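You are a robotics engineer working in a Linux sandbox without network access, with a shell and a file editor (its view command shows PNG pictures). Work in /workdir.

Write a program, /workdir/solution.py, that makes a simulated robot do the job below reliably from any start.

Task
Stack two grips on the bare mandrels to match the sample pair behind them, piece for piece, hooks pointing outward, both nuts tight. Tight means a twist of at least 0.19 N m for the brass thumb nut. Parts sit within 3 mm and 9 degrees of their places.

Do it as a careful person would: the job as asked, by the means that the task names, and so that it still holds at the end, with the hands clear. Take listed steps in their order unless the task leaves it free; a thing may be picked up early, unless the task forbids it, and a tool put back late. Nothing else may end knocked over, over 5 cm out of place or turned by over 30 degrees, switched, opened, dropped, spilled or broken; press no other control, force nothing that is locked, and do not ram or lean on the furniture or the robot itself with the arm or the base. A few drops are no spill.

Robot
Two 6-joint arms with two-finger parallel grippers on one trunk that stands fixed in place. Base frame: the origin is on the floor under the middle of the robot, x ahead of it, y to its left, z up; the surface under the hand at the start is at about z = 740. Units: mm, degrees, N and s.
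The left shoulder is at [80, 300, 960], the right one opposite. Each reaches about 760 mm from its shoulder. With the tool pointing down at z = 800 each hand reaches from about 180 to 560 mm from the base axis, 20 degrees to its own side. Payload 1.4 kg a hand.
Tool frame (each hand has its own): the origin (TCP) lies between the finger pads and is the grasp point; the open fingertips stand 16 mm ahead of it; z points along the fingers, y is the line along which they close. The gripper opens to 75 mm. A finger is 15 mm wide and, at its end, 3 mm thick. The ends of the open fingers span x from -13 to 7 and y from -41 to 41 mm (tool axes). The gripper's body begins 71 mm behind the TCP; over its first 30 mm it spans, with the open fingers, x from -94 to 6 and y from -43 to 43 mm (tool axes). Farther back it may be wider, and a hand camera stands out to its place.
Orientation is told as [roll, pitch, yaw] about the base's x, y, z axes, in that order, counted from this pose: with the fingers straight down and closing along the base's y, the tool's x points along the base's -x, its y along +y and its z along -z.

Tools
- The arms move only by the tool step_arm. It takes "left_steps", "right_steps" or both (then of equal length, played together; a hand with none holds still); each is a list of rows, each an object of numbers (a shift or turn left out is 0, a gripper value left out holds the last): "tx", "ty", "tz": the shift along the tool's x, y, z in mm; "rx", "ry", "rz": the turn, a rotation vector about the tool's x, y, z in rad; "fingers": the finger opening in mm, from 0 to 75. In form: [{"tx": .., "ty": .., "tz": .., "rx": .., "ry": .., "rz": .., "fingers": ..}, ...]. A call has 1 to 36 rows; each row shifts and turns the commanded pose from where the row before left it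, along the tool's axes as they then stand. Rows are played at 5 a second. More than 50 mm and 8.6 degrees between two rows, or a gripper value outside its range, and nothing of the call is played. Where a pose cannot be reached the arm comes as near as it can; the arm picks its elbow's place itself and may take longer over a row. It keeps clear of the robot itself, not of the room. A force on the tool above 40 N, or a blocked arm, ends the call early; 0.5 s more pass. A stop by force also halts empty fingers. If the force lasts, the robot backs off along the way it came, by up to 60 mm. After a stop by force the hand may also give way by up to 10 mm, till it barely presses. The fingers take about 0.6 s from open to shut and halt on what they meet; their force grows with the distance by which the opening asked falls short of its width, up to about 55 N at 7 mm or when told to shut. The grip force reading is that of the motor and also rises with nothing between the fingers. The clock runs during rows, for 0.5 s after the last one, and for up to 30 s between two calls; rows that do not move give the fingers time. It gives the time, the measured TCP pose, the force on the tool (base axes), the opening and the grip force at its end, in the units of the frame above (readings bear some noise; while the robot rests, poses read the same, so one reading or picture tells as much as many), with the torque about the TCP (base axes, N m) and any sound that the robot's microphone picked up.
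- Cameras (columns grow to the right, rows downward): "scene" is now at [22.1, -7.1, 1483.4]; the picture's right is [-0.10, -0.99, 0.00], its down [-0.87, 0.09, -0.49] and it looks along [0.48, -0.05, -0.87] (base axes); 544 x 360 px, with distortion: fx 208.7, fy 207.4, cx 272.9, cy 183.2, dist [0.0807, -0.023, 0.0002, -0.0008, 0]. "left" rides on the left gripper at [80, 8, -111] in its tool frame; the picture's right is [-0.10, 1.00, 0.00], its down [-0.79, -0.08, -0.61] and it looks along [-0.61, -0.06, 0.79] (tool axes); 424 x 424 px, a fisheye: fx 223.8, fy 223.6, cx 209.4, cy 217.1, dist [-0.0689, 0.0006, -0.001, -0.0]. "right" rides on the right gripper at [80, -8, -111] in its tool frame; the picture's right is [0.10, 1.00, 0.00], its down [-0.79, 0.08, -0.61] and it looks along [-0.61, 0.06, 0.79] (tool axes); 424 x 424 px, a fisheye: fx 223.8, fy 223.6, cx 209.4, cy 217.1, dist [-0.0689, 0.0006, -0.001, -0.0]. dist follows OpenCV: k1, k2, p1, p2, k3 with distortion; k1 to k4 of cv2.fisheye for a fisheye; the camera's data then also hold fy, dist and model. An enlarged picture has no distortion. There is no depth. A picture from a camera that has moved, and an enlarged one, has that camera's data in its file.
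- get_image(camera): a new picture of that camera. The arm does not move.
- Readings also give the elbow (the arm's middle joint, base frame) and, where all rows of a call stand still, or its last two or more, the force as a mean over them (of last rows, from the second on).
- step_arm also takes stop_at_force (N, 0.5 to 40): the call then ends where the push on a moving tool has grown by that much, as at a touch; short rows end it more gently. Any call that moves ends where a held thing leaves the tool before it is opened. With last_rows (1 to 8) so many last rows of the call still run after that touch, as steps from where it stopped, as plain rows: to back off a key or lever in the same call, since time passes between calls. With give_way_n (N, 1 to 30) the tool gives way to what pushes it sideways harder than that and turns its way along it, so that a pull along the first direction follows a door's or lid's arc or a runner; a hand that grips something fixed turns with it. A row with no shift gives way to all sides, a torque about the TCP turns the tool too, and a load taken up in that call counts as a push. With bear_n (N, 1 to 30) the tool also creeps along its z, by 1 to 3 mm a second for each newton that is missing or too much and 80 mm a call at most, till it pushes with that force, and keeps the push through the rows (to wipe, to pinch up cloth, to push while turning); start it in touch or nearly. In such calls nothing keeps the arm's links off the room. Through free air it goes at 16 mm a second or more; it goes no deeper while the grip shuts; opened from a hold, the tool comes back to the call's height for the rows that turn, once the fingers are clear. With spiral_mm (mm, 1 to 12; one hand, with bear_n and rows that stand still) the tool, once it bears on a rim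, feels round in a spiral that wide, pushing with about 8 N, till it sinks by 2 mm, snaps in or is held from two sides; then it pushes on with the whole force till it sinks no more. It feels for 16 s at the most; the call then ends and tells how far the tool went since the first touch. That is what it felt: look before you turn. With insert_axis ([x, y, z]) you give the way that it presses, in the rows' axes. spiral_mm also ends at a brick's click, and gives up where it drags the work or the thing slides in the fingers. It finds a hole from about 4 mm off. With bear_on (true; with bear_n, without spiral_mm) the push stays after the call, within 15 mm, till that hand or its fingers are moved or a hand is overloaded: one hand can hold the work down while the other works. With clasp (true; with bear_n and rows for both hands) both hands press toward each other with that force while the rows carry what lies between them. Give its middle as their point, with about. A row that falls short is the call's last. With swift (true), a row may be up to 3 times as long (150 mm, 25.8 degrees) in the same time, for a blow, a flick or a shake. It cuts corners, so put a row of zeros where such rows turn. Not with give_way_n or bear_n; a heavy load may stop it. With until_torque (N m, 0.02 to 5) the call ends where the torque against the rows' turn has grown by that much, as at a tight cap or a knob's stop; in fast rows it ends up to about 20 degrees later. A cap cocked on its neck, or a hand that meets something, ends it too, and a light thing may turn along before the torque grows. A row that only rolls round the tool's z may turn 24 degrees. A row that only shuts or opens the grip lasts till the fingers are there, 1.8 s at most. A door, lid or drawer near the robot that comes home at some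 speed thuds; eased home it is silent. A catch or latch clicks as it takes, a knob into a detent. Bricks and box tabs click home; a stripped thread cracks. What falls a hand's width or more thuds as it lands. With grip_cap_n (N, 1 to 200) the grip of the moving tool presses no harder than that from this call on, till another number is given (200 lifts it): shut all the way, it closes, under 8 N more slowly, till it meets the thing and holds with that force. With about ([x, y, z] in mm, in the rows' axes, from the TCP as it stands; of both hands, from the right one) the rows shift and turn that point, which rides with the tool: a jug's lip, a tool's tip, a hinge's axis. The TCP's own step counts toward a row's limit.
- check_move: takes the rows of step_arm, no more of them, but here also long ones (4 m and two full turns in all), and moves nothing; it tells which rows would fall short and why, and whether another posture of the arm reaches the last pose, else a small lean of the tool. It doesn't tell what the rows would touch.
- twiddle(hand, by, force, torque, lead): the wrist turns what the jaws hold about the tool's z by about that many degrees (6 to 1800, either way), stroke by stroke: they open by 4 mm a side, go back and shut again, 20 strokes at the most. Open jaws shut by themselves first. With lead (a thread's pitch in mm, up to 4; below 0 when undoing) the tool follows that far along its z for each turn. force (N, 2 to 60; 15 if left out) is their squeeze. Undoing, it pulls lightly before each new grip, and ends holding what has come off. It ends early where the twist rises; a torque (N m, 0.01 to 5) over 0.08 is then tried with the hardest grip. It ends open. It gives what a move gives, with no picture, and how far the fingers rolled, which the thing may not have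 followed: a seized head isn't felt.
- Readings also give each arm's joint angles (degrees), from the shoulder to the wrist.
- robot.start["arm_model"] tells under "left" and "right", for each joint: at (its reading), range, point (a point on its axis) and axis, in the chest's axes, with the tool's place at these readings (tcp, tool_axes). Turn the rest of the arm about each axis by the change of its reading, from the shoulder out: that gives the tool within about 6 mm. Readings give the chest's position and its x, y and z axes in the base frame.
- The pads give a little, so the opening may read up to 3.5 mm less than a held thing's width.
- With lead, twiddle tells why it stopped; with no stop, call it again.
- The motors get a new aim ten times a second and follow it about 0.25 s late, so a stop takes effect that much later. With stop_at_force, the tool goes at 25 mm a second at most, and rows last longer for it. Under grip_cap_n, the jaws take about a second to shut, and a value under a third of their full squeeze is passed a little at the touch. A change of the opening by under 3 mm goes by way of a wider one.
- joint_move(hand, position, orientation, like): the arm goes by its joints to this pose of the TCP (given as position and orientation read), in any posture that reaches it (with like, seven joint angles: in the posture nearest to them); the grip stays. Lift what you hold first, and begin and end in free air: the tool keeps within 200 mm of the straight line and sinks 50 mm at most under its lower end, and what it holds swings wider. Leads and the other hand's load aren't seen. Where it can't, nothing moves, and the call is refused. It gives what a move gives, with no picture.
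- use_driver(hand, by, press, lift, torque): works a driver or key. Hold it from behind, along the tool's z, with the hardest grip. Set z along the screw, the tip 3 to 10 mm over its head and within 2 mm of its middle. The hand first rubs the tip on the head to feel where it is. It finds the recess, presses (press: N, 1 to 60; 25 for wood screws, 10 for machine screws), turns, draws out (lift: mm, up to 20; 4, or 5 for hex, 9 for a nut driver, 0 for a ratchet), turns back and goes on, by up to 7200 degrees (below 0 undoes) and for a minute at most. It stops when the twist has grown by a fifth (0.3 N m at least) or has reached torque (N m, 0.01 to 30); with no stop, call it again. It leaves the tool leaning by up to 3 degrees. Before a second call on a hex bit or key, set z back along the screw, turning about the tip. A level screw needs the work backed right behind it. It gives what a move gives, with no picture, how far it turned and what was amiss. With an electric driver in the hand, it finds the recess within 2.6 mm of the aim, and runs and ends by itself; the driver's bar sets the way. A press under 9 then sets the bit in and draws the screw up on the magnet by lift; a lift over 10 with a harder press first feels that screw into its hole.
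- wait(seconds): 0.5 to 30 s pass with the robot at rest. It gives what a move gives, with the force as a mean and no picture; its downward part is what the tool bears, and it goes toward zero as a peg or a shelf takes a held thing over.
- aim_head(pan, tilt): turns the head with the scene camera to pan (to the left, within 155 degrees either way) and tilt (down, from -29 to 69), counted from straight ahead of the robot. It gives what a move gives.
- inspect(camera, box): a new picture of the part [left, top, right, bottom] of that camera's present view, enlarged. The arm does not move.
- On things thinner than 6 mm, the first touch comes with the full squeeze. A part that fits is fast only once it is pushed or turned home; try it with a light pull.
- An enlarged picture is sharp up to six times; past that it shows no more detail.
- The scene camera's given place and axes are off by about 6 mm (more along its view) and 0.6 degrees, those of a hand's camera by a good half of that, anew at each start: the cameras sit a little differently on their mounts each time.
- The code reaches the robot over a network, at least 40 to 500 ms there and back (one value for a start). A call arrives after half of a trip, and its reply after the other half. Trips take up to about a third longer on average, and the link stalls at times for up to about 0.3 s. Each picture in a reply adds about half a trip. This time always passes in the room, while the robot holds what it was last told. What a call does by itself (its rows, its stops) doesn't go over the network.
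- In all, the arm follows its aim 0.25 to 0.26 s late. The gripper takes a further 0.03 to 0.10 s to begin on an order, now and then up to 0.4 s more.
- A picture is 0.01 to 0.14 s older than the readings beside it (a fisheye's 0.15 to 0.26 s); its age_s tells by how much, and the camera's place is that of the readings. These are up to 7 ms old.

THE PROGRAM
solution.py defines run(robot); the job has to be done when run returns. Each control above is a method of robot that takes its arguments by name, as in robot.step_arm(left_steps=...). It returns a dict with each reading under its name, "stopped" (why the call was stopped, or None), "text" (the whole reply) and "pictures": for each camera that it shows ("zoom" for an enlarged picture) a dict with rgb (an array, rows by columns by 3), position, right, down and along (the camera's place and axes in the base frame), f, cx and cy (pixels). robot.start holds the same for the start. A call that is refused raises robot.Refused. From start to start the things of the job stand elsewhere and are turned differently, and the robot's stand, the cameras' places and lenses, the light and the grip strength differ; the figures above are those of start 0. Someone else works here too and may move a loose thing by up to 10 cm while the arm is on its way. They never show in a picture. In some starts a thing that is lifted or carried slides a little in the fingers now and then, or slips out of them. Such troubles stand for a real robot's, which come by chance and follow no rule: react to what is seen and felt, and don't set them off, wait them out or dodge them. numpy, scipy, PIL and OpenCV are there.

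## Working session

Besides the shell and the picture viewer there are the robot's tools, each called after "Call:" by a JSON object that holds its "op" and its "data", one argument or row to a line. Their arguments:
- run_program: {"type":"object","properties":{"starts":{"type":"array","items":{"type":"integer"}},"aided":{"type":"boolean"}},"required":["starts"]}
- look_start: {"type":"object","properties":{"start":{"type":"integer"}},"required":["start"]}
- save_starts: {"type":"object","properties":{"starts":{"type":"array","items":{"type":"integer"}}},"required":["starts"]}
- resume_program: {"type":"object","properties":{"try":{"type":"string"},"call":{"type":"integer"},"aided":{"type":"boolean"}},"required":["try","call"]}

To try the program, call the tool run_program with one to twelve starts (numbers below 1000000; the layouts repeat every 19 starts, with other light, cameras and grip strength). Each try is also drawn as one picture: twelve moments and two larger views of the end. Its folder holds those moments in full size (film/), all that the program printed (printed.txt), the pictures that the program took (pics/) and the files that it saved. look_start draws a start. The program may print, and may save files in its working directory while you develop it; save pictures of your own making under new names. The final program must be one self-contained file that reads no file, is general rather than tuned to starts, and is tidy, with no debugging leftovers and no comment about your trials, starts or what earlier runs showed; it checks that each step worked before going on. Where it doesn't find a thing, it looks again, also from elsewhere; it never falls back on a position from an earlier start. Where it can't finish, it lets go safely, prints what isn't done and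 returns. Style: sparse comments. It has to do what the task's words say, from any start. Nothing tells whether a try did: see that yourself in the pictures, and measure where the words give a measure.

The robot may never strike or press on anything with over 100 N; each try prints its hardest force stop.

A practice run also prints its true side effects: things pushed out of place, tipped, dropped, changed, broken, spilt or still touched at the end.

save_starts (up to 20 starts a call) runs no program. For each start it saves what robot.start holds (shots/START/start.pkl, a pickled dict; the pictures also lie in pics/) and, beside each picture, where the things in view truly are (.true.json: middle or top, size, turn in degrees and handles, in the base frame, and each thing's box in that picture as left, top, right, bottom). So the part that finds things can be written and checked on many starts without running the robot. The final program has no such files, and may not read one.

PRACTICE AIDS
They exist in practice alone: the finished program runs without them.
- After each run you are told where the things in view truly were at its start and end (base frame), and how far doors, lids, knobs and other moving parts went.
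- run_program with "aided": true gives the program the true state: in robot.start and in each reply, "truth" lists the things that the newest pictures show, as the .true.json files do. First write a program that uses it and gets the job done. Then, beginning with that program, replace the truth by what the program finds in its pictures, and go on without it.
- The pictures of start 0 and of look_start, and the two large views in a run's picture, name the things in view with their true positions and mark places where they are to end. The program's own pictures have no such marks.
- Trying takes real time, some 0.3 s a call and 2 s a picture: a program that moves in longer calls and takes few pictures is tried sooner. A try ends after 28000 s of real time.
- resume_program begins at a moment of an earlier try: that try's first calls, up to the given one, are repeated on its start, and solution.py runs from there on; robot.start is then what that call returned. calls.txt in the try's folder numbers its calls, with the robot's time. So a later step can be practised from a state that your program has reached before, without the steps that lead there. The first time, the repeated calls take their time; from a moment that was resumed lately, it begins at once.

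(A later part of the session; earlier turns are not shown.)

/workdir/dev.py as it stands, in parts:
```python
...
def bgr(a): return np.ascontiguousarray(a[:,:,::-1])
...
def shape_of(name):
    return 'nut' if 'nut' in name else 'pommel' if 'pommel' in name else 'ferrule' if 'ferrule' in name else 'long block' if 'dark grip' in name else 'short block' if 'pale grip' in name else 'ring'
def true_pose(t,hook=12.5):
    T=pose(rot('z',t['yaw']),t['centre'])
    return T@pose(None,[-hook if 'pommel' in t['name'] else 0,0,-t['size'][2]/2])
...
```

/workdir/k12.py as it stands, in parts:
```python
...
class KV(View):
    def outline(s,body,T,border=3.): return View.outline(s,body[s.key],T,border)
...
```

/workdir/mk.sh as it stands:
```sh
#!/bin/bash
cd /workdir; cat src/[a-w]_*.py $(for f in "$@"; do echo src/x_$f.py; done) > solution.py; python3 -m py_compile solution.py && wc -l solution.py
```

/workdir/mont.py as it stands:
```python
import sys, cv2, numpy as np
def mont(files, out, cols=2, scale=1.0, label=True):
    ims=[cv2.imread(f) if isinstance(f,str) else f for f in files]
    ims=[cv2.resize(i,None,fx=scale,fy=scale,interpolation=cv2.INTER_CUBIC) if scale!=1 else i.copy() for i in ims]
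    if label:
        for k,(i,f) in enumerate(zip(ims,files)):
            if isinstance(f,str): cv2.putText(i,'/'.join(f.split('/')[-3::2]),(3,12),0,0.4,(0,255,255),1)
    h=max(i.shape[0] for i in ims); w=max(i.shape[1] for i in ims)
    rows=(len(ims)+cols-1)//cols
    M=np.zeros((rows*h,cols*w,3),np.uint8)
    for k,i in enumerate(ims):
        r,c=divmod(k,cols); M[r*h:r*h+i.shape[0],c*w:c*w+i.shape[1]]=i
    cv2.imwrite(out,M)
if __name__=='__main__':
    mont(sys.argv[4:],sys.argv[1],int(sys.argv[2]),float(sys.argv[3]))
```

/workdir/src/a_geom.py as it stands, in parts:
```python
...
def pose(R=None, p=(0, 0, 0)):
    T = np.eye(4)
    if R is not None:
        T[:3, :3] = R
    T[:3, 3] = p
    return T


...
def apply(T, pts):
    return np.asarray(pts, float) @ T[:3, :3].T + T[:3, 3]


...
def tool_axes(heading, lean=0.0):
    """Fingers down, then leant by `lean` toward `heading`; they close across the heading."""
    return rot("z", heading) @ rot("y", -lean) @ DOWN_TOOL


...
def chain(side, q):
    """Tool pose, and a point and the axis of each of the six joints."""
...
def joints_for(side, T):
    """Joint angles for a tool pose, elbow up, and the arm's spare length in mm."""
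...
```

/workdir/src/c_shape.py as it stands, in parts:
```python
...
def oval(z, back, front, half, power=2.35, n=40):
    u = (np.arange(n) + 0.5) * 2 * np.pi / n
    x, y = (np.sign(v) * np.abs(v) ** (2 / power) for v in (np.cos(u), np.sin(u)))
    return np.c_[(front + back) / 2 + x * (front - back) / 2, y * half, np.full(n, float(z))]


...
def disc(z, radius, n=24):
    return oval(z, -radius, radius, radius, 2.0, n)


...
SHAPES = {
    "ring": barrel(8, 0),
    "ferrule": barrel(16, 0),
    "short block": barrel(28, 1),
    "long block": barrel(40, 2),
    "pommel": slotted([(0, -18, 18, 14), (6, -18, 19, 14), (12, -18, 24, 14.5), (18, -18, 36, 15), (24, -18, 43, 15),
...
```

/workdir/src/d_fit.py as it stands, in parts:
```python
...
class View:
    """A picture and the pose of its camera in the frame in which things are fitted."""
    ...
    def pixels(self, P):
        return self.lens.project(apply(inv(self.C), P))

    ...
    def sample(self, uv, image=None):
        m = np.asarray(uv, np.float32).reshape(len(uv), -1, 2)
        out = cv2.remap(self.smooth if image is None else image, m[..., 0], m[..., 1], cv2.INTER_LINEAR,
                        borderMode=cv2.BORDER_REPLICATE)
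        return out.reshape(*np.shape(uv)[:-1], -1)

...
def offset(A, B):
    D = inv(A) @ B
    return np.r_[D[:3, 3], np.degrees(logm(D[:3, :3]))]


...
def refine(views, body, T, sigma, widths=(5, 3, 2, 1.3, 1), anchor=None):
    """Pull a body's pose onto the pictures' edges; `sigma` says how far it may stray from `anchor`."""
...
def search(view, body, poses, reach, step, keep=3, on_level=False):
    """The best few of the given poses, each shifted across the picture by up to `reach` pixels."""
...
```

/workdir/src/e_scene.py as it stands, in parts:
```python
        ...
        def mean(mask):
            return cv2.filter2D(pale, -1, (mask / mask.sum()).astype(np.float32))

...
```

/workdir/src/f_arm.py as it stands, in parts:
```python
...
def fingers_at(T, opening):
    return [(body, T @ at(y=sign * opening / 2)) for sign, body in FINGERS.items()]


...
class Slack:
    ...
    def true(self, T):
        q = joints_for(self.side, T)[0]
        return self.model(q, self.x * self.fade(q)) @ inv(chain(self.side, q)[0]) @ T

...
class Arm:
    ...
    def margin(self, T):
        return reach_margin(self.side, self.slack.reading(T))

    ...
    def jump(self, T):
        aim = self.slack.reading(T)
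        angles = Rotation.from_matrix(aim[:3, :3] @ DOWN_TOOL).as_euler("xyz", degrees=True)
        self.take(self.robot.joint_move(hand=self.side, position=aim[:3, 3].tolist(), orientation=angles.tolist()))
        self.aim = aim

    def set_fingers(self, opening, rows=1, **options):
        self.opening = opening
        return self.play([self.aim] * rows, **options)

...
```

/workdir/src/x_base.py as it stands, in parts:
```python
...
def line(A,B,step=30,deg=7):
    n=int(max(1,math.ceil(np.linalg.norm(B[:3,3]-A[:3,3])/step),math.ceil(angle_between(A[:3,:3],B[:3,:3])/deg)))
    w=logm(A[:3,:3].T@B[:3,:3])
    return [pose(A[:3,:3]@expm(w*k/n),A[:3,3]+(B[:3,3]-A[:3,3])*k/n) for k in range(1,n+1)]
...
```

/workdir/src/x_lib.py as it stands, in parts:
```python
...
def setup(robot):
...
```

View /workdir/start0/pics/000_scene.png

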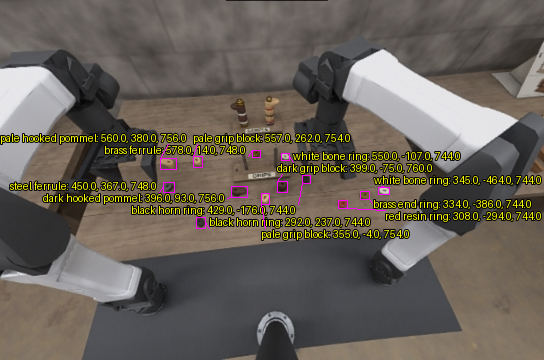

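```bash
cd /workdir && cat src/x_survey.py src/x_two.py; ls runs/009_start19 runs/009_start19/pics runs/011_start0; cat shots/0/pics/000_scene.true.json | head -c 3000
```

```text
def run(robot):
    log={'pics':[],'fing':[]}
    AR={h:XA(robot,h) for h in SIDES}
    for h,s in SIDES.items():
        A=AR[h]
        A.jm(pose(tool_axes(-s*20,10),(330,s*240,1000)))
        for f in (75,20):
            A.go(A.cmd,f=f,still=2)
            r=robot.inspect(camera=h,box=[134,140,284,290]); log['fing'].append(dict(h=h,r=A.r,pic=r['pictures']['zoom']))
        a=s*100
        A.jm(pose(tool_axes(a,10),(60+320*math.cos(math.radians(a)),s*300+320*math.sin(math.radians(a)),980)))
    robot.aim_head(pan=0,tilt=58)
    r=robot.get_image(camera='scene'); p=r['pictures']['scene']; log['scene']=p; log['truth']=r.get('truth')
    v=View(p); F,S=find_labels(v); log['F']=F; log['S']=S
    def zoom(X,f):
        c=v.pixels(np.array(X,float)); w=272*v.lens.fx/f; hh=179*v.lens.fx/f
        c=np.clip(c,[w,hh],[544-w,360-hh])
        r=robot.inspect(camera='scene',box=[int(c[0]-w),int(c[1]-hh),int(c[0]+w),int(c[1]+hh)])
        log['pics'].append(r['pictures']['zoom'])
    zoom(apply(F,[-10,0,60]),1300); zoom(apply(S,[-10,0,65]),1500)
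    for x in (375,650):
        for y in (-390,0,390): zoom([x,F[1,3]+y,750],900)
    pickle.dump(log,open('log.pkl','wb'))
def resume(robot,side,fn):
    LOG,F,x,P,q,fix,H,aim=pickle.load(open(fn,'rb'))
    st=robot.start; 
    if side not in st.get('pictures',{}):
        st=dict(robot.wait(seconds=.5)); st['pictures']=robot.get_image(camera=side)['pictures']; robot.start=st
    A=Arm(robot,side); A.slack.x,A.slack.P,A.slack.q,A.mount_fix,A.aim=x,P,q,fix,aim
    return A,F,H
def turn(A,c,deg,dz=0,step=6,**kw):
    n=int(math.ceil(abs(deg)/step)); T0=A.slack.true(A.aim)
    path=[pose(None,c+[0,0,dz*k/n])@at(yaw=deg*k/n)@pose(None,-c)@T0 for k in range(1,n+1)]
    return A.play([A.slack.reading(T) for T in path],**kw)
def run(robot):
    A,F,H=resume(robot,'right','/workdir/runs/011_start0/state.pkl')
    A.aim=shifted(A.aim,[0,0,-10]); A.opening=0
    c=apply(F,[0,-60,TIP_Z])
    def rep(tag):
        show(A,tag); print('      nut',offset(pose(None,c),A.T@H),'Mz',A.torque)
    A.play([shifted(A.aim,[0,0,-4]),shifted(A.aim,[0,0,-8])]); rep('press')
    for k in range(4): turn(A,c,25); rep('ccw')
    snap('ccw',A.zoom(c,35),[])
    for k in range(4): turn(A,c,-25); rep('cw')
    snap('cw',A.zoom(c,35),[])
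    print(A.reply['text'][-150:])
    A.play([shifted(A.aim,[0,0,7]),shifted(A.aim,[0,0,14])]); rep('ease')
    A.play([shifted(A.aim,[0,0,4]),shifted(A.aim,[0,0,8])]); rep('pull')
    A.play([shifted(A.aim,[0,0,-4]),shifted(A.aim,[0,0,-8])]); rep('back')
    A.set_fingers(34,2); rep('open')
    snap('open',A.zoom(c,35),[])
    A.set_fingers(50,2); A.glide(shifted(A.T,[0,0,25])); A.glide(pose(tool_axes(90,20),c+[0,0,35]))
    q0=joints_for('right',A.aim)[0]; data=[]
    def goq(qs,tag):
        A.play([chain('right',q)[0] for q in qs]); qm=joints_for('right',A.read)[0]; data.append((tag,qs[-1],qm,np.delete(A.reply['right_joint angles'],2)))
    sg=np.array([1,-1,1,1,1,1.])
    for a in list(np.arange(.15,1.6,.15))+list(np.arange(1.35,-.8,-.15)): goq([q0+a*sg],'ramp')
    for k in range(3):
        goq([q0+a*sg for a in (1,2,2,1.5,1,.6,.3,.1,0)],'from+')
    for k in range(3):
        goq([q0-a*sg for a in (1,2,2,1.5,1,.6,.3,.1,0)],'from-')
    for k in range(3):
        goq([q0+a*sg for a in (1.5,-1.3,1.1,-.95,.8,-.7,.6,-.5,.4,-.3,0)],'dither')
    for k in range(3):
        goq([q0+a*sg for a in np.repeat((1.2,-.9,.7,-.55,.42,-.3,0),2)],'dither2')
    pickle.dump((q0,data),open('joints.pkl','wb'))
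runs/009_start19:
calls.txt
film
film.png
log.pkl
pics
printed.txt
solution.py

runs/009_start19/pics:
000_left.json
000_left.png
000_right.json
000_right.png
000_scene.json
000_scene.png
003_zoom.json
003_zoom.png
006_zoom.json
006_zoom.png
011_zoom.json
011_zoom.png
013_zoom.json
013_zoom.png
017_scene.json
017_scene.png
018_zoom.json
018_zoom.png
019_zoom.json
019_zoom.png
021_zoom.json
021_zoom.png
022_zoom.json
022_zoom.png
023_zoom.json
023_zoom.png
024_zoom.json
024_zoom.png
025_zoom.json
025_zoom.png
026_zoom.json
026_zoom.png

runs/011_start0:
calls.txt
d001.jpg
d002.jpg
d003.jpg
d004.jpg
d005.jpg
d006.jpg
d007.jpg
d008.jpg
d009.jpg
d010.jpg
d011.jpg
d012.jpg
d013.jpg
d014.jpg
d015.jpg
d016.jpg
d017.jpg
d018.jpg
d019.jpg
d020.jpg
d021.jpg
d022.jpg
d023.jpg
d024.jpg
d025.jpg
d026.jpg
film
film.png
pics
printed.txt
solution.py
state.pkl
{"time_s": 0.0, "things": [{"name": "brass ferrule", "centre": [578.0, 14.0, 748.0], "size": [36.0, 28.0, 16.0], "yaw": 123.0, "tilt": 0, "foot_top_z": [740.0, 756.0], "box": [252, 150, 260, 157]}, {"name": "black horn ring", "centre": [673.0, -214.0, 744.0], "size": [36.0, 28.0, 8.0], "yaw": -156.0, "tilt": 0, "foot_top_z": [740.0, 748.0]}, {"name": "white bone ring", "centre": [550.0, -107.0, 744.0], "size": [36.0, 28.0, 8.0], "yaw": 37.0, "tilt": 0, "foot_top_z": [740.0, 748.0], "box": [281, 153, 289, 160]}, {"name": "dark grip block", "centre": [399.0, -75.0, 760.0], "size": [40.0, 32.0, 40.0], "yaw": 84.0, "tilt": 0, "foot_top_z": [740.0, 780.0], "box": [277, 181, 287, 192]}, {"name": "white bone ring", "centre": [345.0, -464.0, 744.0], "size": [36.0, 28.0, 8.0], "yaw": 78.0, "tilt": 0, "foot_top_z": [740.0, 748.0], "box": [378, 187, 389, 194]}, {"name": "black horn ring", "centre": [292.0, 237.0, 744.0], "size": [36.0, 28.0,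 8.0], "yaw": -147.0, "tilt": 0, "foot_top_z": [740.0, 748.0], "box": [196, 217, 205, 228]}, {"name": "dark hooked pommel", "centre": [396.0, 93.0, 756.0], "size": [61.0, 30.0, 32.0], "yaw": -99.0, "tilt": 0, "foot_top_z": [740.0, 772.0], "box": [231, 186, 247, 197]}, {"name": "brass end ring", "centre": [334.0, -386.0, 744.0], "size": [36.0, 28.0, 8.0], "yaw": -64.0, "tilt": 0, "foot_top_z": [740.0, 748.0], "box": [360, 191, 369, 199]}, {"name": "steel ferrule", "centre": [450.0, 367.0, 748.0], "size": [36.0, 28.0, 16.0], "yaw": -29.0, "tilt": 0, "foot_top_z": [740.0, 756.0], "box": [163, 182, 174, 192]}, {"name": "red resin ring", "centre": [566.0, -250.0, 744.0], "size": [36.0, 28.0, 8.0], "yaw": 12.0, "tilt": 0, "foot_top_z": [740.0, 748.0]}, {"name": "pale grip block", "centre": [557.0, 262.0, 754.0], "size": [38.0, 30.0, 28.0], "yaw": -148.0, "tilt": 0, "foot_top_z": [740.0, 768.0], "box": [193, 156, 202, 167]}, {"name": "black horn ring", "centre": [429.0, -176.0, 744.0], "size": [36.0, 28.0, 8.0], "yaw": 177.0, "tilt": 0, "foot_top_z": [740.0, 748.0], "box": [302, 175, 310, 183]}, {"name": "pale grip block", "centre": [355.0, -4.0, 754.0], "size": [38.0, 30.0, 28.0], "yaw": 156.0, "tilt": 0, "foot_top_z": [740.0, 768.0], "box": [261, 193, 269, 204]}, {"name": "red resin ring", "centre": [308.0, -294.0, 744.0], "size": [36.0, 28.0, 8.0], "yaw": 115.0, "tilt": 0, "foot_top_z": [740.0, 748.0], "box": [338, 200, 347, 208]}, {"name": "pale hooked pommel", "centre": [560.0, 380.0, 756.0], "size": [61.0, 30.0, 32.0], "yaw": 64.0, "tilt": 0, "foot_top_z": [740.0, 772.0], "box": [160, 158, 176, 169]}, {"name": "brass thumb nut", "centre": [438.0, -340.0, 746.0], "size": [25.0, 25.0, 12.0], "yaw": 30.0, "tilt": 0, "foot_top_z": [740.0, 752.0]}]}
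```

```bash
cd /workdir && P=runs/009_start19/pics; python3 mont.py v/a.png 3 1 $P/017_scene.png $P/018_zoom.png $P/019_zoom.png $P/026_zoom.png $P/025_zoom.png $P/024_zoom.png $P/023_zoom.png $P/022_zoom.png $P/021_zoom.png; python3 -c "
import pickle
l=pickle.load(open('runs/009_start19/log.pkl','rb'))
print([ (p['rgb'].shape, round(p['f'])) for p in l['pics']]); print(l['scene'].keys()); print(len(l['truth']))"
```

```text
[((358, 544, 3), 1295), ((358, 544, 3), 1499), ((358, 544, 3), 904), ((358, 544, 3), 901), ((358, 544, 3), 904), ((358, 544, 3), 903), ((358, 544, 3), 902), ((358, 544, 3), 903)]
dict_keys(['position', 'right', 'down', 'along', 'f', 'cx', 'cy', 'fy', 'dist', 'model', 'age_s', 'rgb'])
16
```

View /workdir/v/a.png

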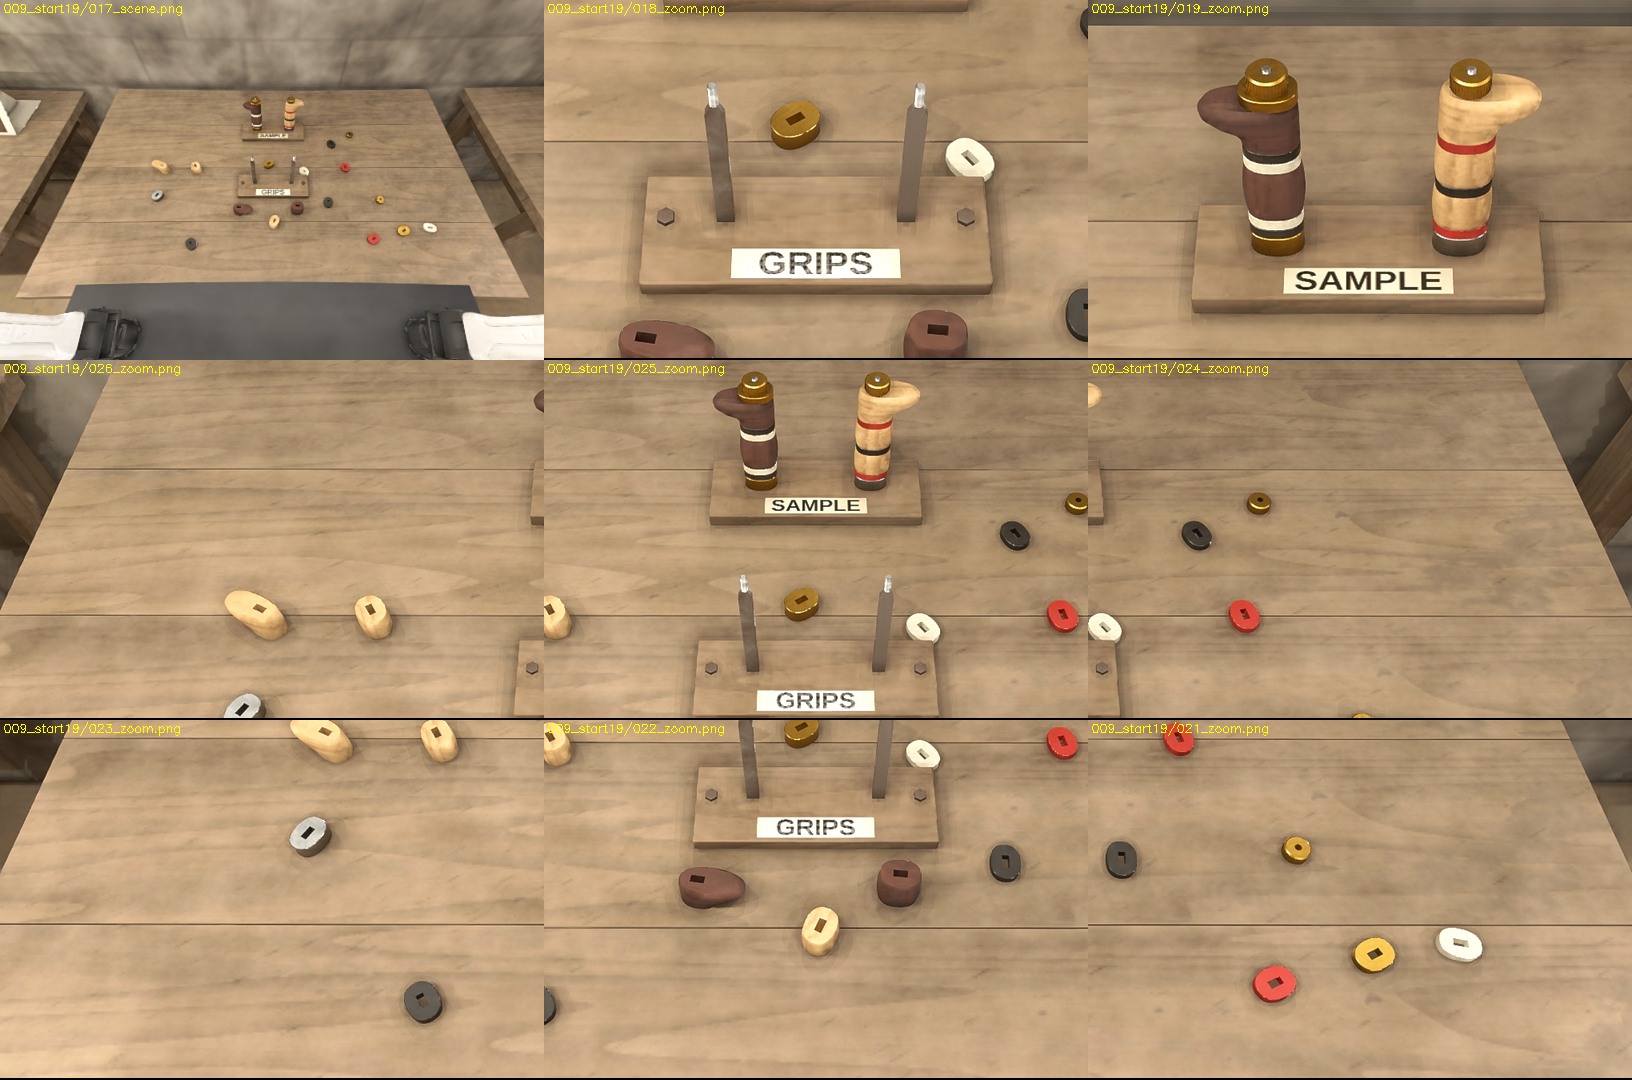

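```bash
cd /workdir && cat > src/x_hand.py <<'EOF'
def run(robot):
    L,R,F,truth,zoom=setup(robot); A=R; out=[]
    for k,(hd,lean,op) in enumerate(((90,0,75),(90,70,75),(0,70,75),(0,70,20),(0,0,75),(90,70,20))):
        T=pose(tool_axes(hd,lean),(430,-60,1040) if hd==0 else (380,20,1060))
        A.jump(T); A.set_fingers(op)
        v=zoom(apply(A.T,[0,0,-90]),600); out.append((v.rgb.astype(np.uint8),vars(v.lens),v.C,A.read,op))
    pickle.dump(out,open('hand.pkl','wb'))
EOF
./mk.sh log lib hand
```

```text
857 solution.py
```

Call:
{"op": "run_program", "data": {
  "starts": [0],
  "aided": true
}}

```text
start 0: the program crashed; ended at 10 s after 8 calls; force stops 0; side effects: none; picture: runs/016_start0/film.png
truly, at the start (base frame, mm): brass ferrule middle [578.0, 14.0, 748.0], turned 123.0 degrees; black horn ring middle [673.0, -214.0, 744.0], turned -156.0 degrees; white bone ring middle [550.0, -107.0, 744.0], turned 37.0 degrees; dark grip block middle [399.0, -75.0, 760.0], turned 84.0 degrees; white bone ring middle [345.0, -464.0, 744.0], turned 78.0 degrees; black horn ring middle [292.0, 237.0, 744.0], turned -147.0 degrees; dark hooked pommel middle [396.0, 93.0, 756.0], turned -99.0 degrees; brass end ring middle [334.0, -386.0, 744.0], turned -64.0 degrees; steel ferrule middle [450.0, 367.0, 748.0], turned -29.0 degrees; red resin ring middle [566.0, -250.0, 744.0], turned 12.0 degrees; pale grip block middle [557.0, 262.0, 754.0], turned -148.0 degrees; black horn ring middle [429.0, -176.0, 744.0], turned 177.0 degrees; pale grip block middle [355.0, -4.0, 754.0], turned 156.0 degrees; red resin ring middle [308.0, -294.0, 744.0], turned 115.0 degrees; pale hooked pommel middle [560.0, 380.0, 756.0], turned 64.0 degrees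; brass thumb nut middle [438.0, -340.0, 746.0], turned 30.0 degrees
truly, at the end (base frame, mm): brass ferrule middle [578.0, 14.0, 748.0], turned 123.0 degrees; black horn ring middle [673.0, -214.0, 744.0], turned -156.0 degrees; white bone ring middle [550.0, -107.0, 744.0], turned 37.0 degrees; dark grip block middle [399.0, -75.0, 760.0], turned 84.0 degrees; white bone ring middle [345.0, -464.0, 744.0], turned 78.0 degrees; black horn ring middle [292.0, 237.0, 744.0], turned -147.0 degrees; dark hooked pommel middle [396.0, 93.0, 756.0], turned -99.0 degrees; brass end ring middle [334.0, -386.0, 744.0], turned -64.0 degrees; steel ferrule middle [450.0, 367.0, 748.0], turned -29.0 degrees; red resin ring middle [566.0, -250.0, 744.0], turned 12.0 degrees; pale grip block middle [557.0, 262.0, 754.0], turned -148.0 degrees; black horn ring middle [429.0, -176.0, 744.0], turned 177.0 degrees; pale grip block middle [355.0, -4.0, 754.0], turned 156.0 degrees; red resin ring middle [308.0, -294.0, 744.0], turned 115.0 degrees; pale hooked pommel middle [560.0, 380.0, 756.0], turned 64.0 degrees; brass thumb nut middle [438.0, -340.0, 746.0], turned 30.0 degrees
fingers True [ 0.4 -1.8  0.7  0.  -0.1 -0. ]
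fingers True [-3.1  2.3  2.7 -0.2  0.2 -0. ]
F [500.3  -7.3 756. ] 0.12346862991658136
Traceback (most recent call last):
  File "solution.py", line 855, in run
    A.jump(T); A.set_fingers(op)
    ~~~~~~^^^
  File "solution.py", line 681, in jump
    self.take(self.robot.joint_move(hand=self.side, position=aim[:3, 3].tolist(), orientation=angles.tolist()))
              ~~~~~~~~~~~~~~~~~~~~~^^^^^^^^^^^^^^^^^^^^^^^^^^^^^^^^^^^^^^^^^^^^^^^^^^^^^^^^^^^^^^^^^^^^^^^^^^^
Refused: it found no way there; nothing moved
```

```bash
cd /workdir && cat > src/x_hand.py <<'EOF'
def run(robot):
    L,R,F,truth,zoom=setup(robot); A=R; out=[]
    for k,(hd,lean,op,p) in enumerate(((90,70,75,(330,80,1060)),(90,70,20,(330,80,1060)),(90,20,75,(330,-20,1000)),(20,70,75,(480,-100,1060)),(60,30,40,(380,-40,1000)))):
        T=pose(tool_axes(hd,lean),p); print(A.margin(T))
        try: A.jump(T)
        except robot.Refused as e: print(e); continue
        A.set_fingers(op)
        v=zoom(apply(A.T,[0,0,-90]),550); out.append((v.rgb.astype(np.uint8),vars(v.lens),v.C,A.read,op))
    pickle.dump(out,open('hand.pkl','wb'))
EOF
./mk.sh log lib hand
```

```text
859 solution.py
```

Call:
{"op": "run_program", "data": {
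  "starts": [0],
  "aided": true
}}

```text
start 0: the program ran to its end; ended at 23 s after 22 calls; force stops 0; side effects: none; picture: runs/017_start0/film.png
truly, at the start (base frame, mm): brass ferrule middle [578.0, 14.0, 748.0], turned 123.0 degrees; black horn ring middle [673.0, -214.0, 744.0], turned -156.0 degrees; white bone ring middle [550.0, -107.0, 744.0], turned 37.0 degrees; dark grip block middle [399.0, -75.0, 760.0], turned 84.0 degrees; white bone ring middle [345.0, -464.0, 744.0], turned 78.0 degrees; black horn ring middle [292.0, 237.0, 744.0], turned -147.0 degrees; dark hooked pommel middle [396.0, 93.0, 756.0], turned -99.0 degrees; brass end ring middle [334.0, -386.0, 744.0], turned -64.0 degrees; steel ferrule middle [450.0, 367.0, 748.0], turned -29.0 degrees; red resin ring middle [566.0, -250.0, 744.0], turned 12.0 degrees; pale grip block middle [557.0, 262.0, 754.0], turned -148.0 degrees; black horn ring middle [429.0, -176.0, 744.0], turned 177.0 degrees; pale grip block middle [355.0, -4.0, 754.0], turned 156.0 degrees; red resin ring middle [308.0, -294.0, 744.0], turned 115.0 degrees; pale hooked pommel middle [560.0, 380.0, 756.0], turned 64.0 degrees; brass thumb nut middle [438.0, -340.0, 746.0], turned 30.0 degrees
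truly, at the end (base frame, mm): brass ferrule middle [578.0, 14.0, 748.0], turned 123.0 degrees; black horn ring middle [673.0, -214.0, 744.0], turned -156.0 degrees; white bone ring middle [550.0, -107.0, 744.0], turned 37.0 degrees; dark grip block middle [399.0, -75.0, 760.0], turned 84.0 degrees; white bone ring middle [345.0, -464.0, 744.0], turned 78.0 degrees; black horn ring middle [292.0, 237.0, 744.0], turned -147.0 degrees; dark hooked pommel middle [396.0, 93.0, 756.0], turned -99.0 degrees; brass end ring middle [334.0, -386.0, 744.0], turned -64.0 degrees; steel ferrule middle [450.0, 367.0, 748.0], turned -29.0 degrees; red resin ring middle [566.0, -250.0, 744.0], turned 12.0 degrees; pale grip block middle [557.0, 262.0, 754.0], turned -148.0 degrees; black horn ring middle [429.0, -176.0, 744.0], turned 177.0 degrees; pale grip block middle [355.0, -4.0, 754.0], turned 156.0 degrees; red resin ring middle [308.0, -294.0, 744.0], turned 115.0 degrees; pale hooked pommel middle [560.0, 380.0, 756.0], turned 64.0 degrees; brass thumb nut middle [438.0, -340.0, 746.0], turned 30.0 degrees
fingers True [ 0.4 -1.7  0.7  0.  -0.1 -0. ]
fingers True [-3.1  2.3  2.7 -0.2  0.2 -0. ]
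F [500.3  -7.3 756. ] 0.12373514899529266
43.258068378972524
43.258068378972524
18.121356700649457
59.17584456168062
36.19738594643263
```

```bash
cd /workdir && cat > k14.py <<'EOF'
from dev import *
out=pickle.load(open('runs/017_start0/hand.pkl','rb'))
def mk(rgb,l,C):
    v=View(dict(rgb=rgb,f=l['fx'],fy=l['fy'],cx=l['cx'],cy=l['cy'],model=l['model'],dist=l['k']),C); return v
ims=[]
for k,(rgb,l,C,T,op) in enumerate(out):
    v=mk(rgb,l,C); s=2
    im=cv2.resize(bgr((255*(rgb/255)**.55).astype(np.uint8)),None,fx=s,fy=s,interpolation=cv2.INTER_CUBIC)
    def box(x,y,z,col):
        P=np.array([[a,b,c] for a in x for b in y for c in z],float); uv=(v.pixels(apply(T,P))*s).astype(int)
        for i in range(8):
            for j in (1,2,4):
                if not i&j: cv2.line(im,tuple(uv[i]),tuple(uv[i|j]),col,1)
    box((-94,6),(-43,43),(-101,-71),(0,255,0))
    box((60,110),(-30,14),(-150,-100),(0,0,255))
    for b,X in fingers_at(T,op):
        for u in v.outline(b,X)[1]: im[int(u[1]*s),int(u[0]*s)]=(255,255,0)
    q=joints_for('right',T)[0]; pts=chain('right',q)[1]
    cv2.polylines(im,[(v.pixels(np.vstack([pts,apply(T,[-44,0,0])]))*s).astype(np.int32)],False,(255,0,255),1)
    cv2.imwrite('v/h%d.png'%k,im)
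EOF
python3 k14.py; python3 mont.py v/a.png 2 0.8 v/h0.png v/h2.png v/h3.png v/h4.png
```

```text
(no output)
```

View /workdir/v/a.png

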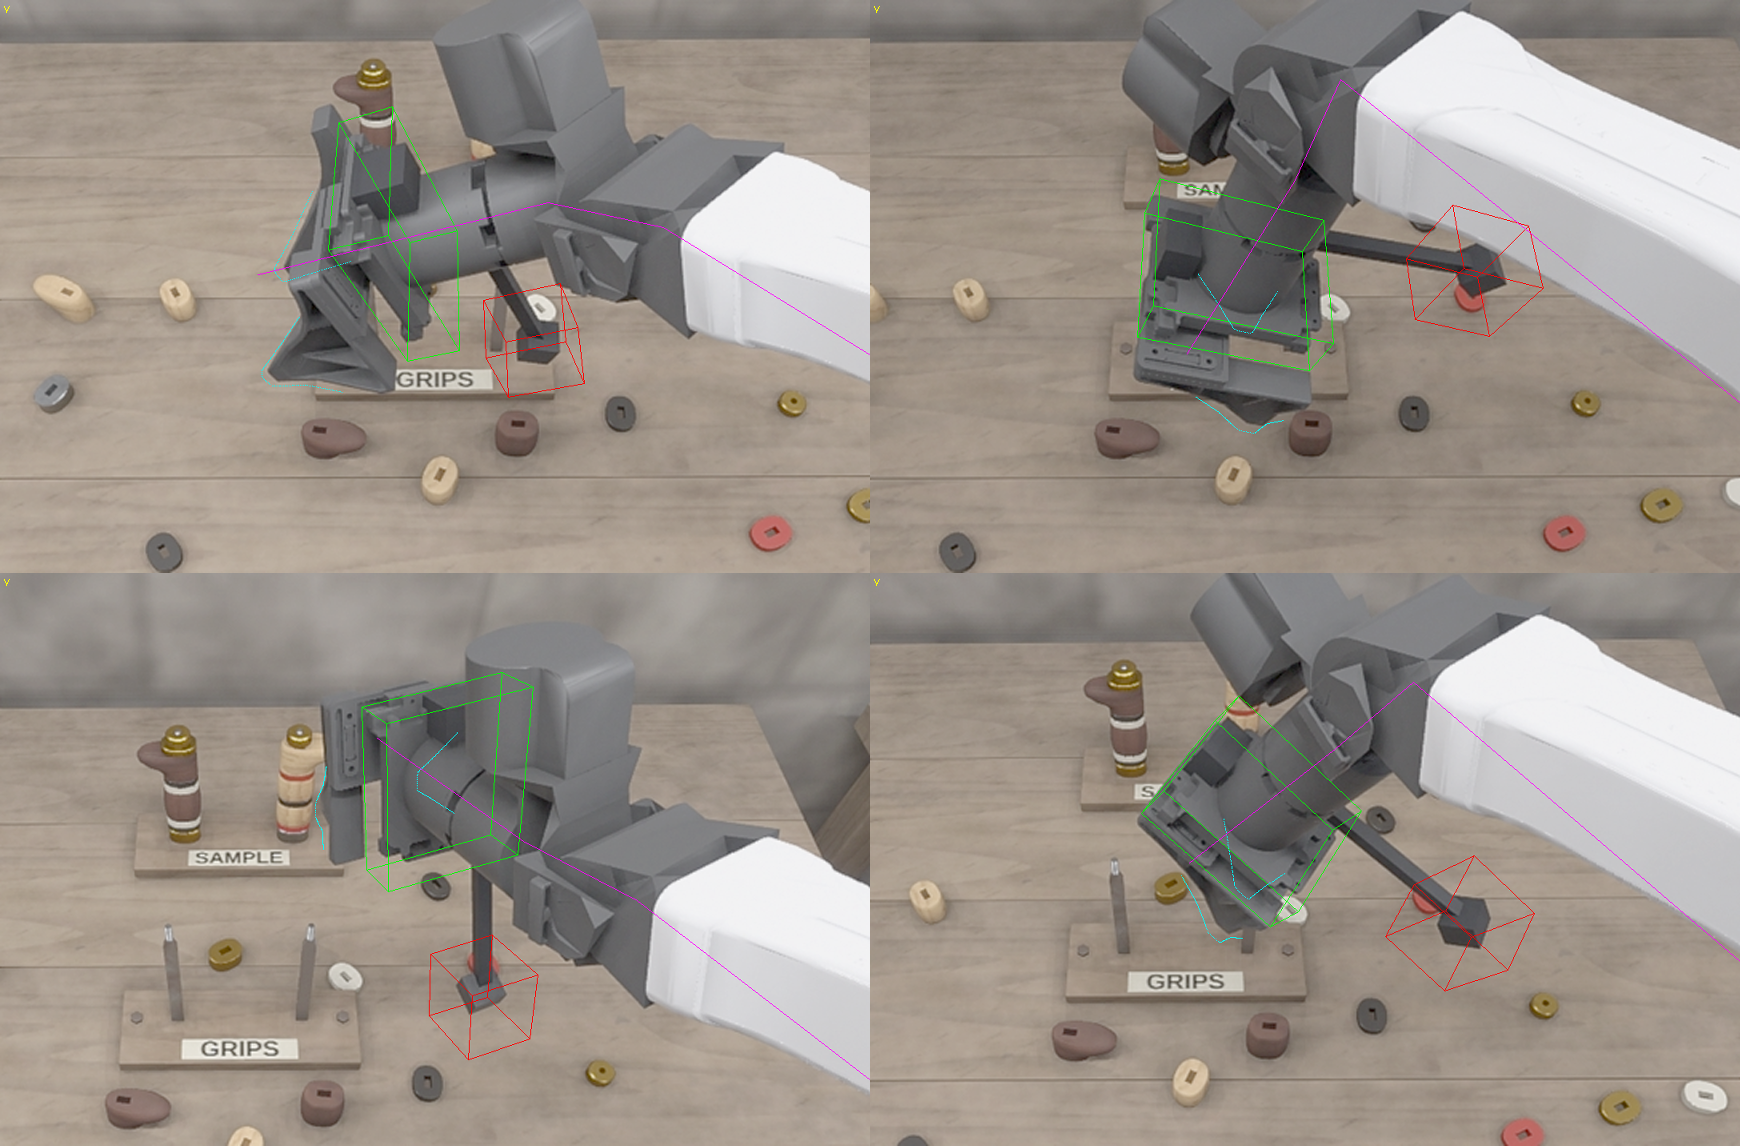

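```bash
cd /workdir
cat > k15.py <<'EOF'
from dev import *
rows=[]
for n in range(19,29):
    l=pickle.load(open('runs/009_start%d/log.pkl'%n,'rb'))
    views=[View(p) for p in l['pics'][2:]]
    for v in views:
        small=cv2.resize(v.rgb,None,fx=.25,fy=.25,interpolation=cv2.INTER_AREA).astype(np.uint8)
        v.bg=cv2.resize(cv2.medianBlur(small,35),v.rgb.shape[1::-1]).astype(np.float32)
    for t in l['truth']:
        P=true_pose(t); b=SHAPES[shape_of(t['name'])]
        v=max(views,key=lambda v:min(*v.pixels(P[:3,3]),*([544,358]-v.pixels(P[:3,3]))))
        f=max((refine([v],b,T,[5,5,.1,.1,.1,5]) for T in search(v,b,[P],24,2,2,True)),key=lambda f:f.score)
        h=b.points[:,2].max(); nut='nut' in t['name']
        top=oval(h,-12,12,9.5) if not nut else disc(h,7.5)
        c=np.median(v.sample(v.pixels(apply(f.T,top))),0); bg=v.sample(v.pixels(apply(f.T,top)),v.bg).mean(0)
        ring=b.V[0]*[1,1,0]+[0,0,min(h/2,10)]; W=apply(f.T,ring); d=np.linalg.norm(W-v.C[:3,3],axis=1); W=W[np.argsort(d)[:10]]
        s=np.median(v.sample(v.pixels(W)),0)
        rows.append((n,t['name'],f.score,c,s,bg,offset(P,f.T)))
pickle.dump(rows,open('col.pkl','wb'))
def feat(c,bg):
    d=np.log(c+5)-np.log(bg+5); return np.array([d.mean(),d[0]-d[1],d[1]-d[2]])
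for name in sorted({r[1] for r in rows}):
    R=[r for r in rows if r[1]==name]; a=np.array([feat(r[3],r[5]) for r in R]); s=np.array([feat(r[4],r[5]) for r in R])
    print('%-20s'%name,len(R),'sc %.2f-%.2f'%(min(r[2] for r in R),max(r[2] for r in R)),'top',a.min(0),a.max(0),'side',s.min(0),s.max(0))
for n in range(19,29): print(n,np.mean([r[5] for r in rows if r[0]==n],0),end='; ')
EOF
OMP_NUM_THREADS=1 python3 k15.py
```

```text
black horn ring      30 sc 0.39-0.73 top [-0.91 -0.11 -0.16] [-0.48 -0.02 -0.07] side [-1.51 -0.03 -0.09] [-0.39  0.1   0.1 ]
brass end ring       10 sc 0.60-0.73 top [-0.88  0.04  0.59] [0.08 0.16 0.79] side [-1.25  0.21  0.76] [-0.94  0.28  1.04]
brass ferrule        10 sc 0.60-0.73 top [-0.67  0.07  0.63] [0.01 0.17 0.78] side [-1.19  0.24  0.8 ] [-0.98  0.27  1.  ]
brass thumb nut      10 sc 0.54-0.68 top [-0.78  0.08  0.63] [-0.    0.16  0.8 ] side [-1.13  0.2   0.76] [-0.82  0.27  1.16]
dark grip block      10 sc 0.65-0.76 top [-0.43  0.18 -0.06] [-0.33  0.2  -0.03] side [-1.21  0.16 -0.07] [-0.84  0.26  0.01]
dark hooked pommel   10 sc 0.59-0.75 top [-0.48  0.16 -0.07] [-0.34  0.19 -0.04] side [-1.14  0.17 -0.08] [-0.41  0.25  0.03]
pale grip block      20 sc 0.41-0.71 top [ 0.26 -0.1   0.05] [0.37 0.03 0.13] side [-0.41  0.03  0.04] [0.03 0.12 0.2 ]
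pale hooked pommel   10 sc 0.52-0.65 top [ 0.27 -0.08  0.05] [0.37 0.02 0.11] side [-0.36  0.02  0.08] [0.33 0.12 0.19]
red resin ring       20 sc 0.51-0.73 top [-0.46  0.74 -0.1 ] [-0.24  1.    0.01] side [-1.17 -0.   -0.03] [0.07 1.01 0.16]
steel ferrule        10 sc 0.59-0.71 top [-0.37 -0.21 -0.26] [ 0.24 -0.1  -0.13] side [-0.8  -0.   -0.01] [-0.65  0.02  0.04]
white bone ring      20 sc 0.61-0.68 top [ 0.41 -0.2  -0.21] [ 0.59 -0.11 -0.12] side [-0.29 -0.09 -0.09] [0.2  0.02 0.  ]
19 [182.57 152.87 117.41]; 20 [154.95 139.02 116.71]; 21 [162.19 146.06 115.54]; 22 [159.82 132.06 100.81]; 23 [161.49 133.14 104.84]; 24 [160.63 127.83  92.4 ]; 25 [177.81 146.81 113.14]; 26 [172.59 140.55 105.52]; 27 [177.07 148.21 122.22]; 28 [155.94 126.03  98.03]; 
```

```bash
cd /workdir && cat > k16.py <<'EOF'
from dev import *
for n in range(19):
    T={}
    for f in glob.glob('shots/%d/pics/*.true.json'%n):
        for t in json.load(open(f))['things']: T[t['name'],tuple(t['centre'])]=t
    T=list(T.values()); s='%2d n=%d '%(n,len(T))
    for t in T:
        c=np.array(t['centre']); r=min(np.hypot(c[0]-60,c[1]-y) for y in (300,-300))
        if r>640: s+=' | %s (%d,%d) yaw %d r=%d'%(t['name'],c[0],c[1],t['yaw'],r)
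    C=np.array([t['centre'][:2] for t in T]); d=spatial.distance.pdist(C)
    print(s,' mind %d'%d.min(),'x',C[:,0].min(),'y',C[:,1].min(),C[:,1].max())
EOF
python3 k16.py; for n in 13; do cat shots/$n/pics/000_scene.true.json | head -c 100; done
```

```text
 0 n=16   mind 78 x 292.0 y -464.0 380.0
 1 n=16   mind 73 x 270.0 y -137.0 704.0
 2 n=16   mind 63 x 299.0 y -388.0 335.0
 3 n=16  | brass end ring (702,-253) yaw 25 r=643  mind 67 x 260.0 y -328.0 394.0
 4 n=16   mind 71 x 336.0 y -345.0 507.0
 5 n=16  | dark hooked pommel (740,324) yaw -89 r=680  mind 70 x 281.0 y -383.0 393.0
 6 n=16  | black horn ring (735,189) yaw -133 r=684 | black horn ring (650,-16) yaw 137 r=654 | red resin ring (723,-284) yaw 47 r=663  mind 71 x 329.0 y -453.0 312.0
 7 n=16   mind 62 x 341.0 y -209.0 493.0
 8 n=16   mind 58 x 307.0 y -434.0 354.0
 9 n=16  | dark grip block (772,-269) yaw 18 r=712  mind 76 x 295.0 y -515.0 302.0
10 n=16   mind 83 x 283.0 y -349.0 370.0
11 n=16  | pale grip block (759,259) yaw -115 r=700  mind 68 x 350.0 y -467.0 404.0
12 n=16  | brass end ring (716,-270) yaw -118 r=656  mind 69 x 311.0 y -454.0 444.0
13 n=16  | brass end ring (777,-189) yaw -53 r=725  mind 64 x 350.0 y -475.0 435.0
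14 n=16  | pale grip block (741,248) yaw 117 r=682  mind 70 x 335.0 y -410.0 515.0
15 n=16  | brass thumb nut (700,-345) yaw -85 r=641  mind 62 x 295.0 y -396.0 409.0
16 n=16   mind 67 x 307.0 y -282.0 553.0
17 n=16  | black horn ring (707,226) yaw 97 r=651 | brass end ring (720,-226) yaw 155 r=664  mind 78 x 270.0 y -333.0 482.0
18 n=16  | brass ferrule (710,229) yaw -144 r=653  mind 68 x 270.0 y -489.0 321.0
{"time_s": 0.0, "things": [{"name": "brass ferrule", "centre": [649.0, 405.0, 748.0], "size": [36.0,
```

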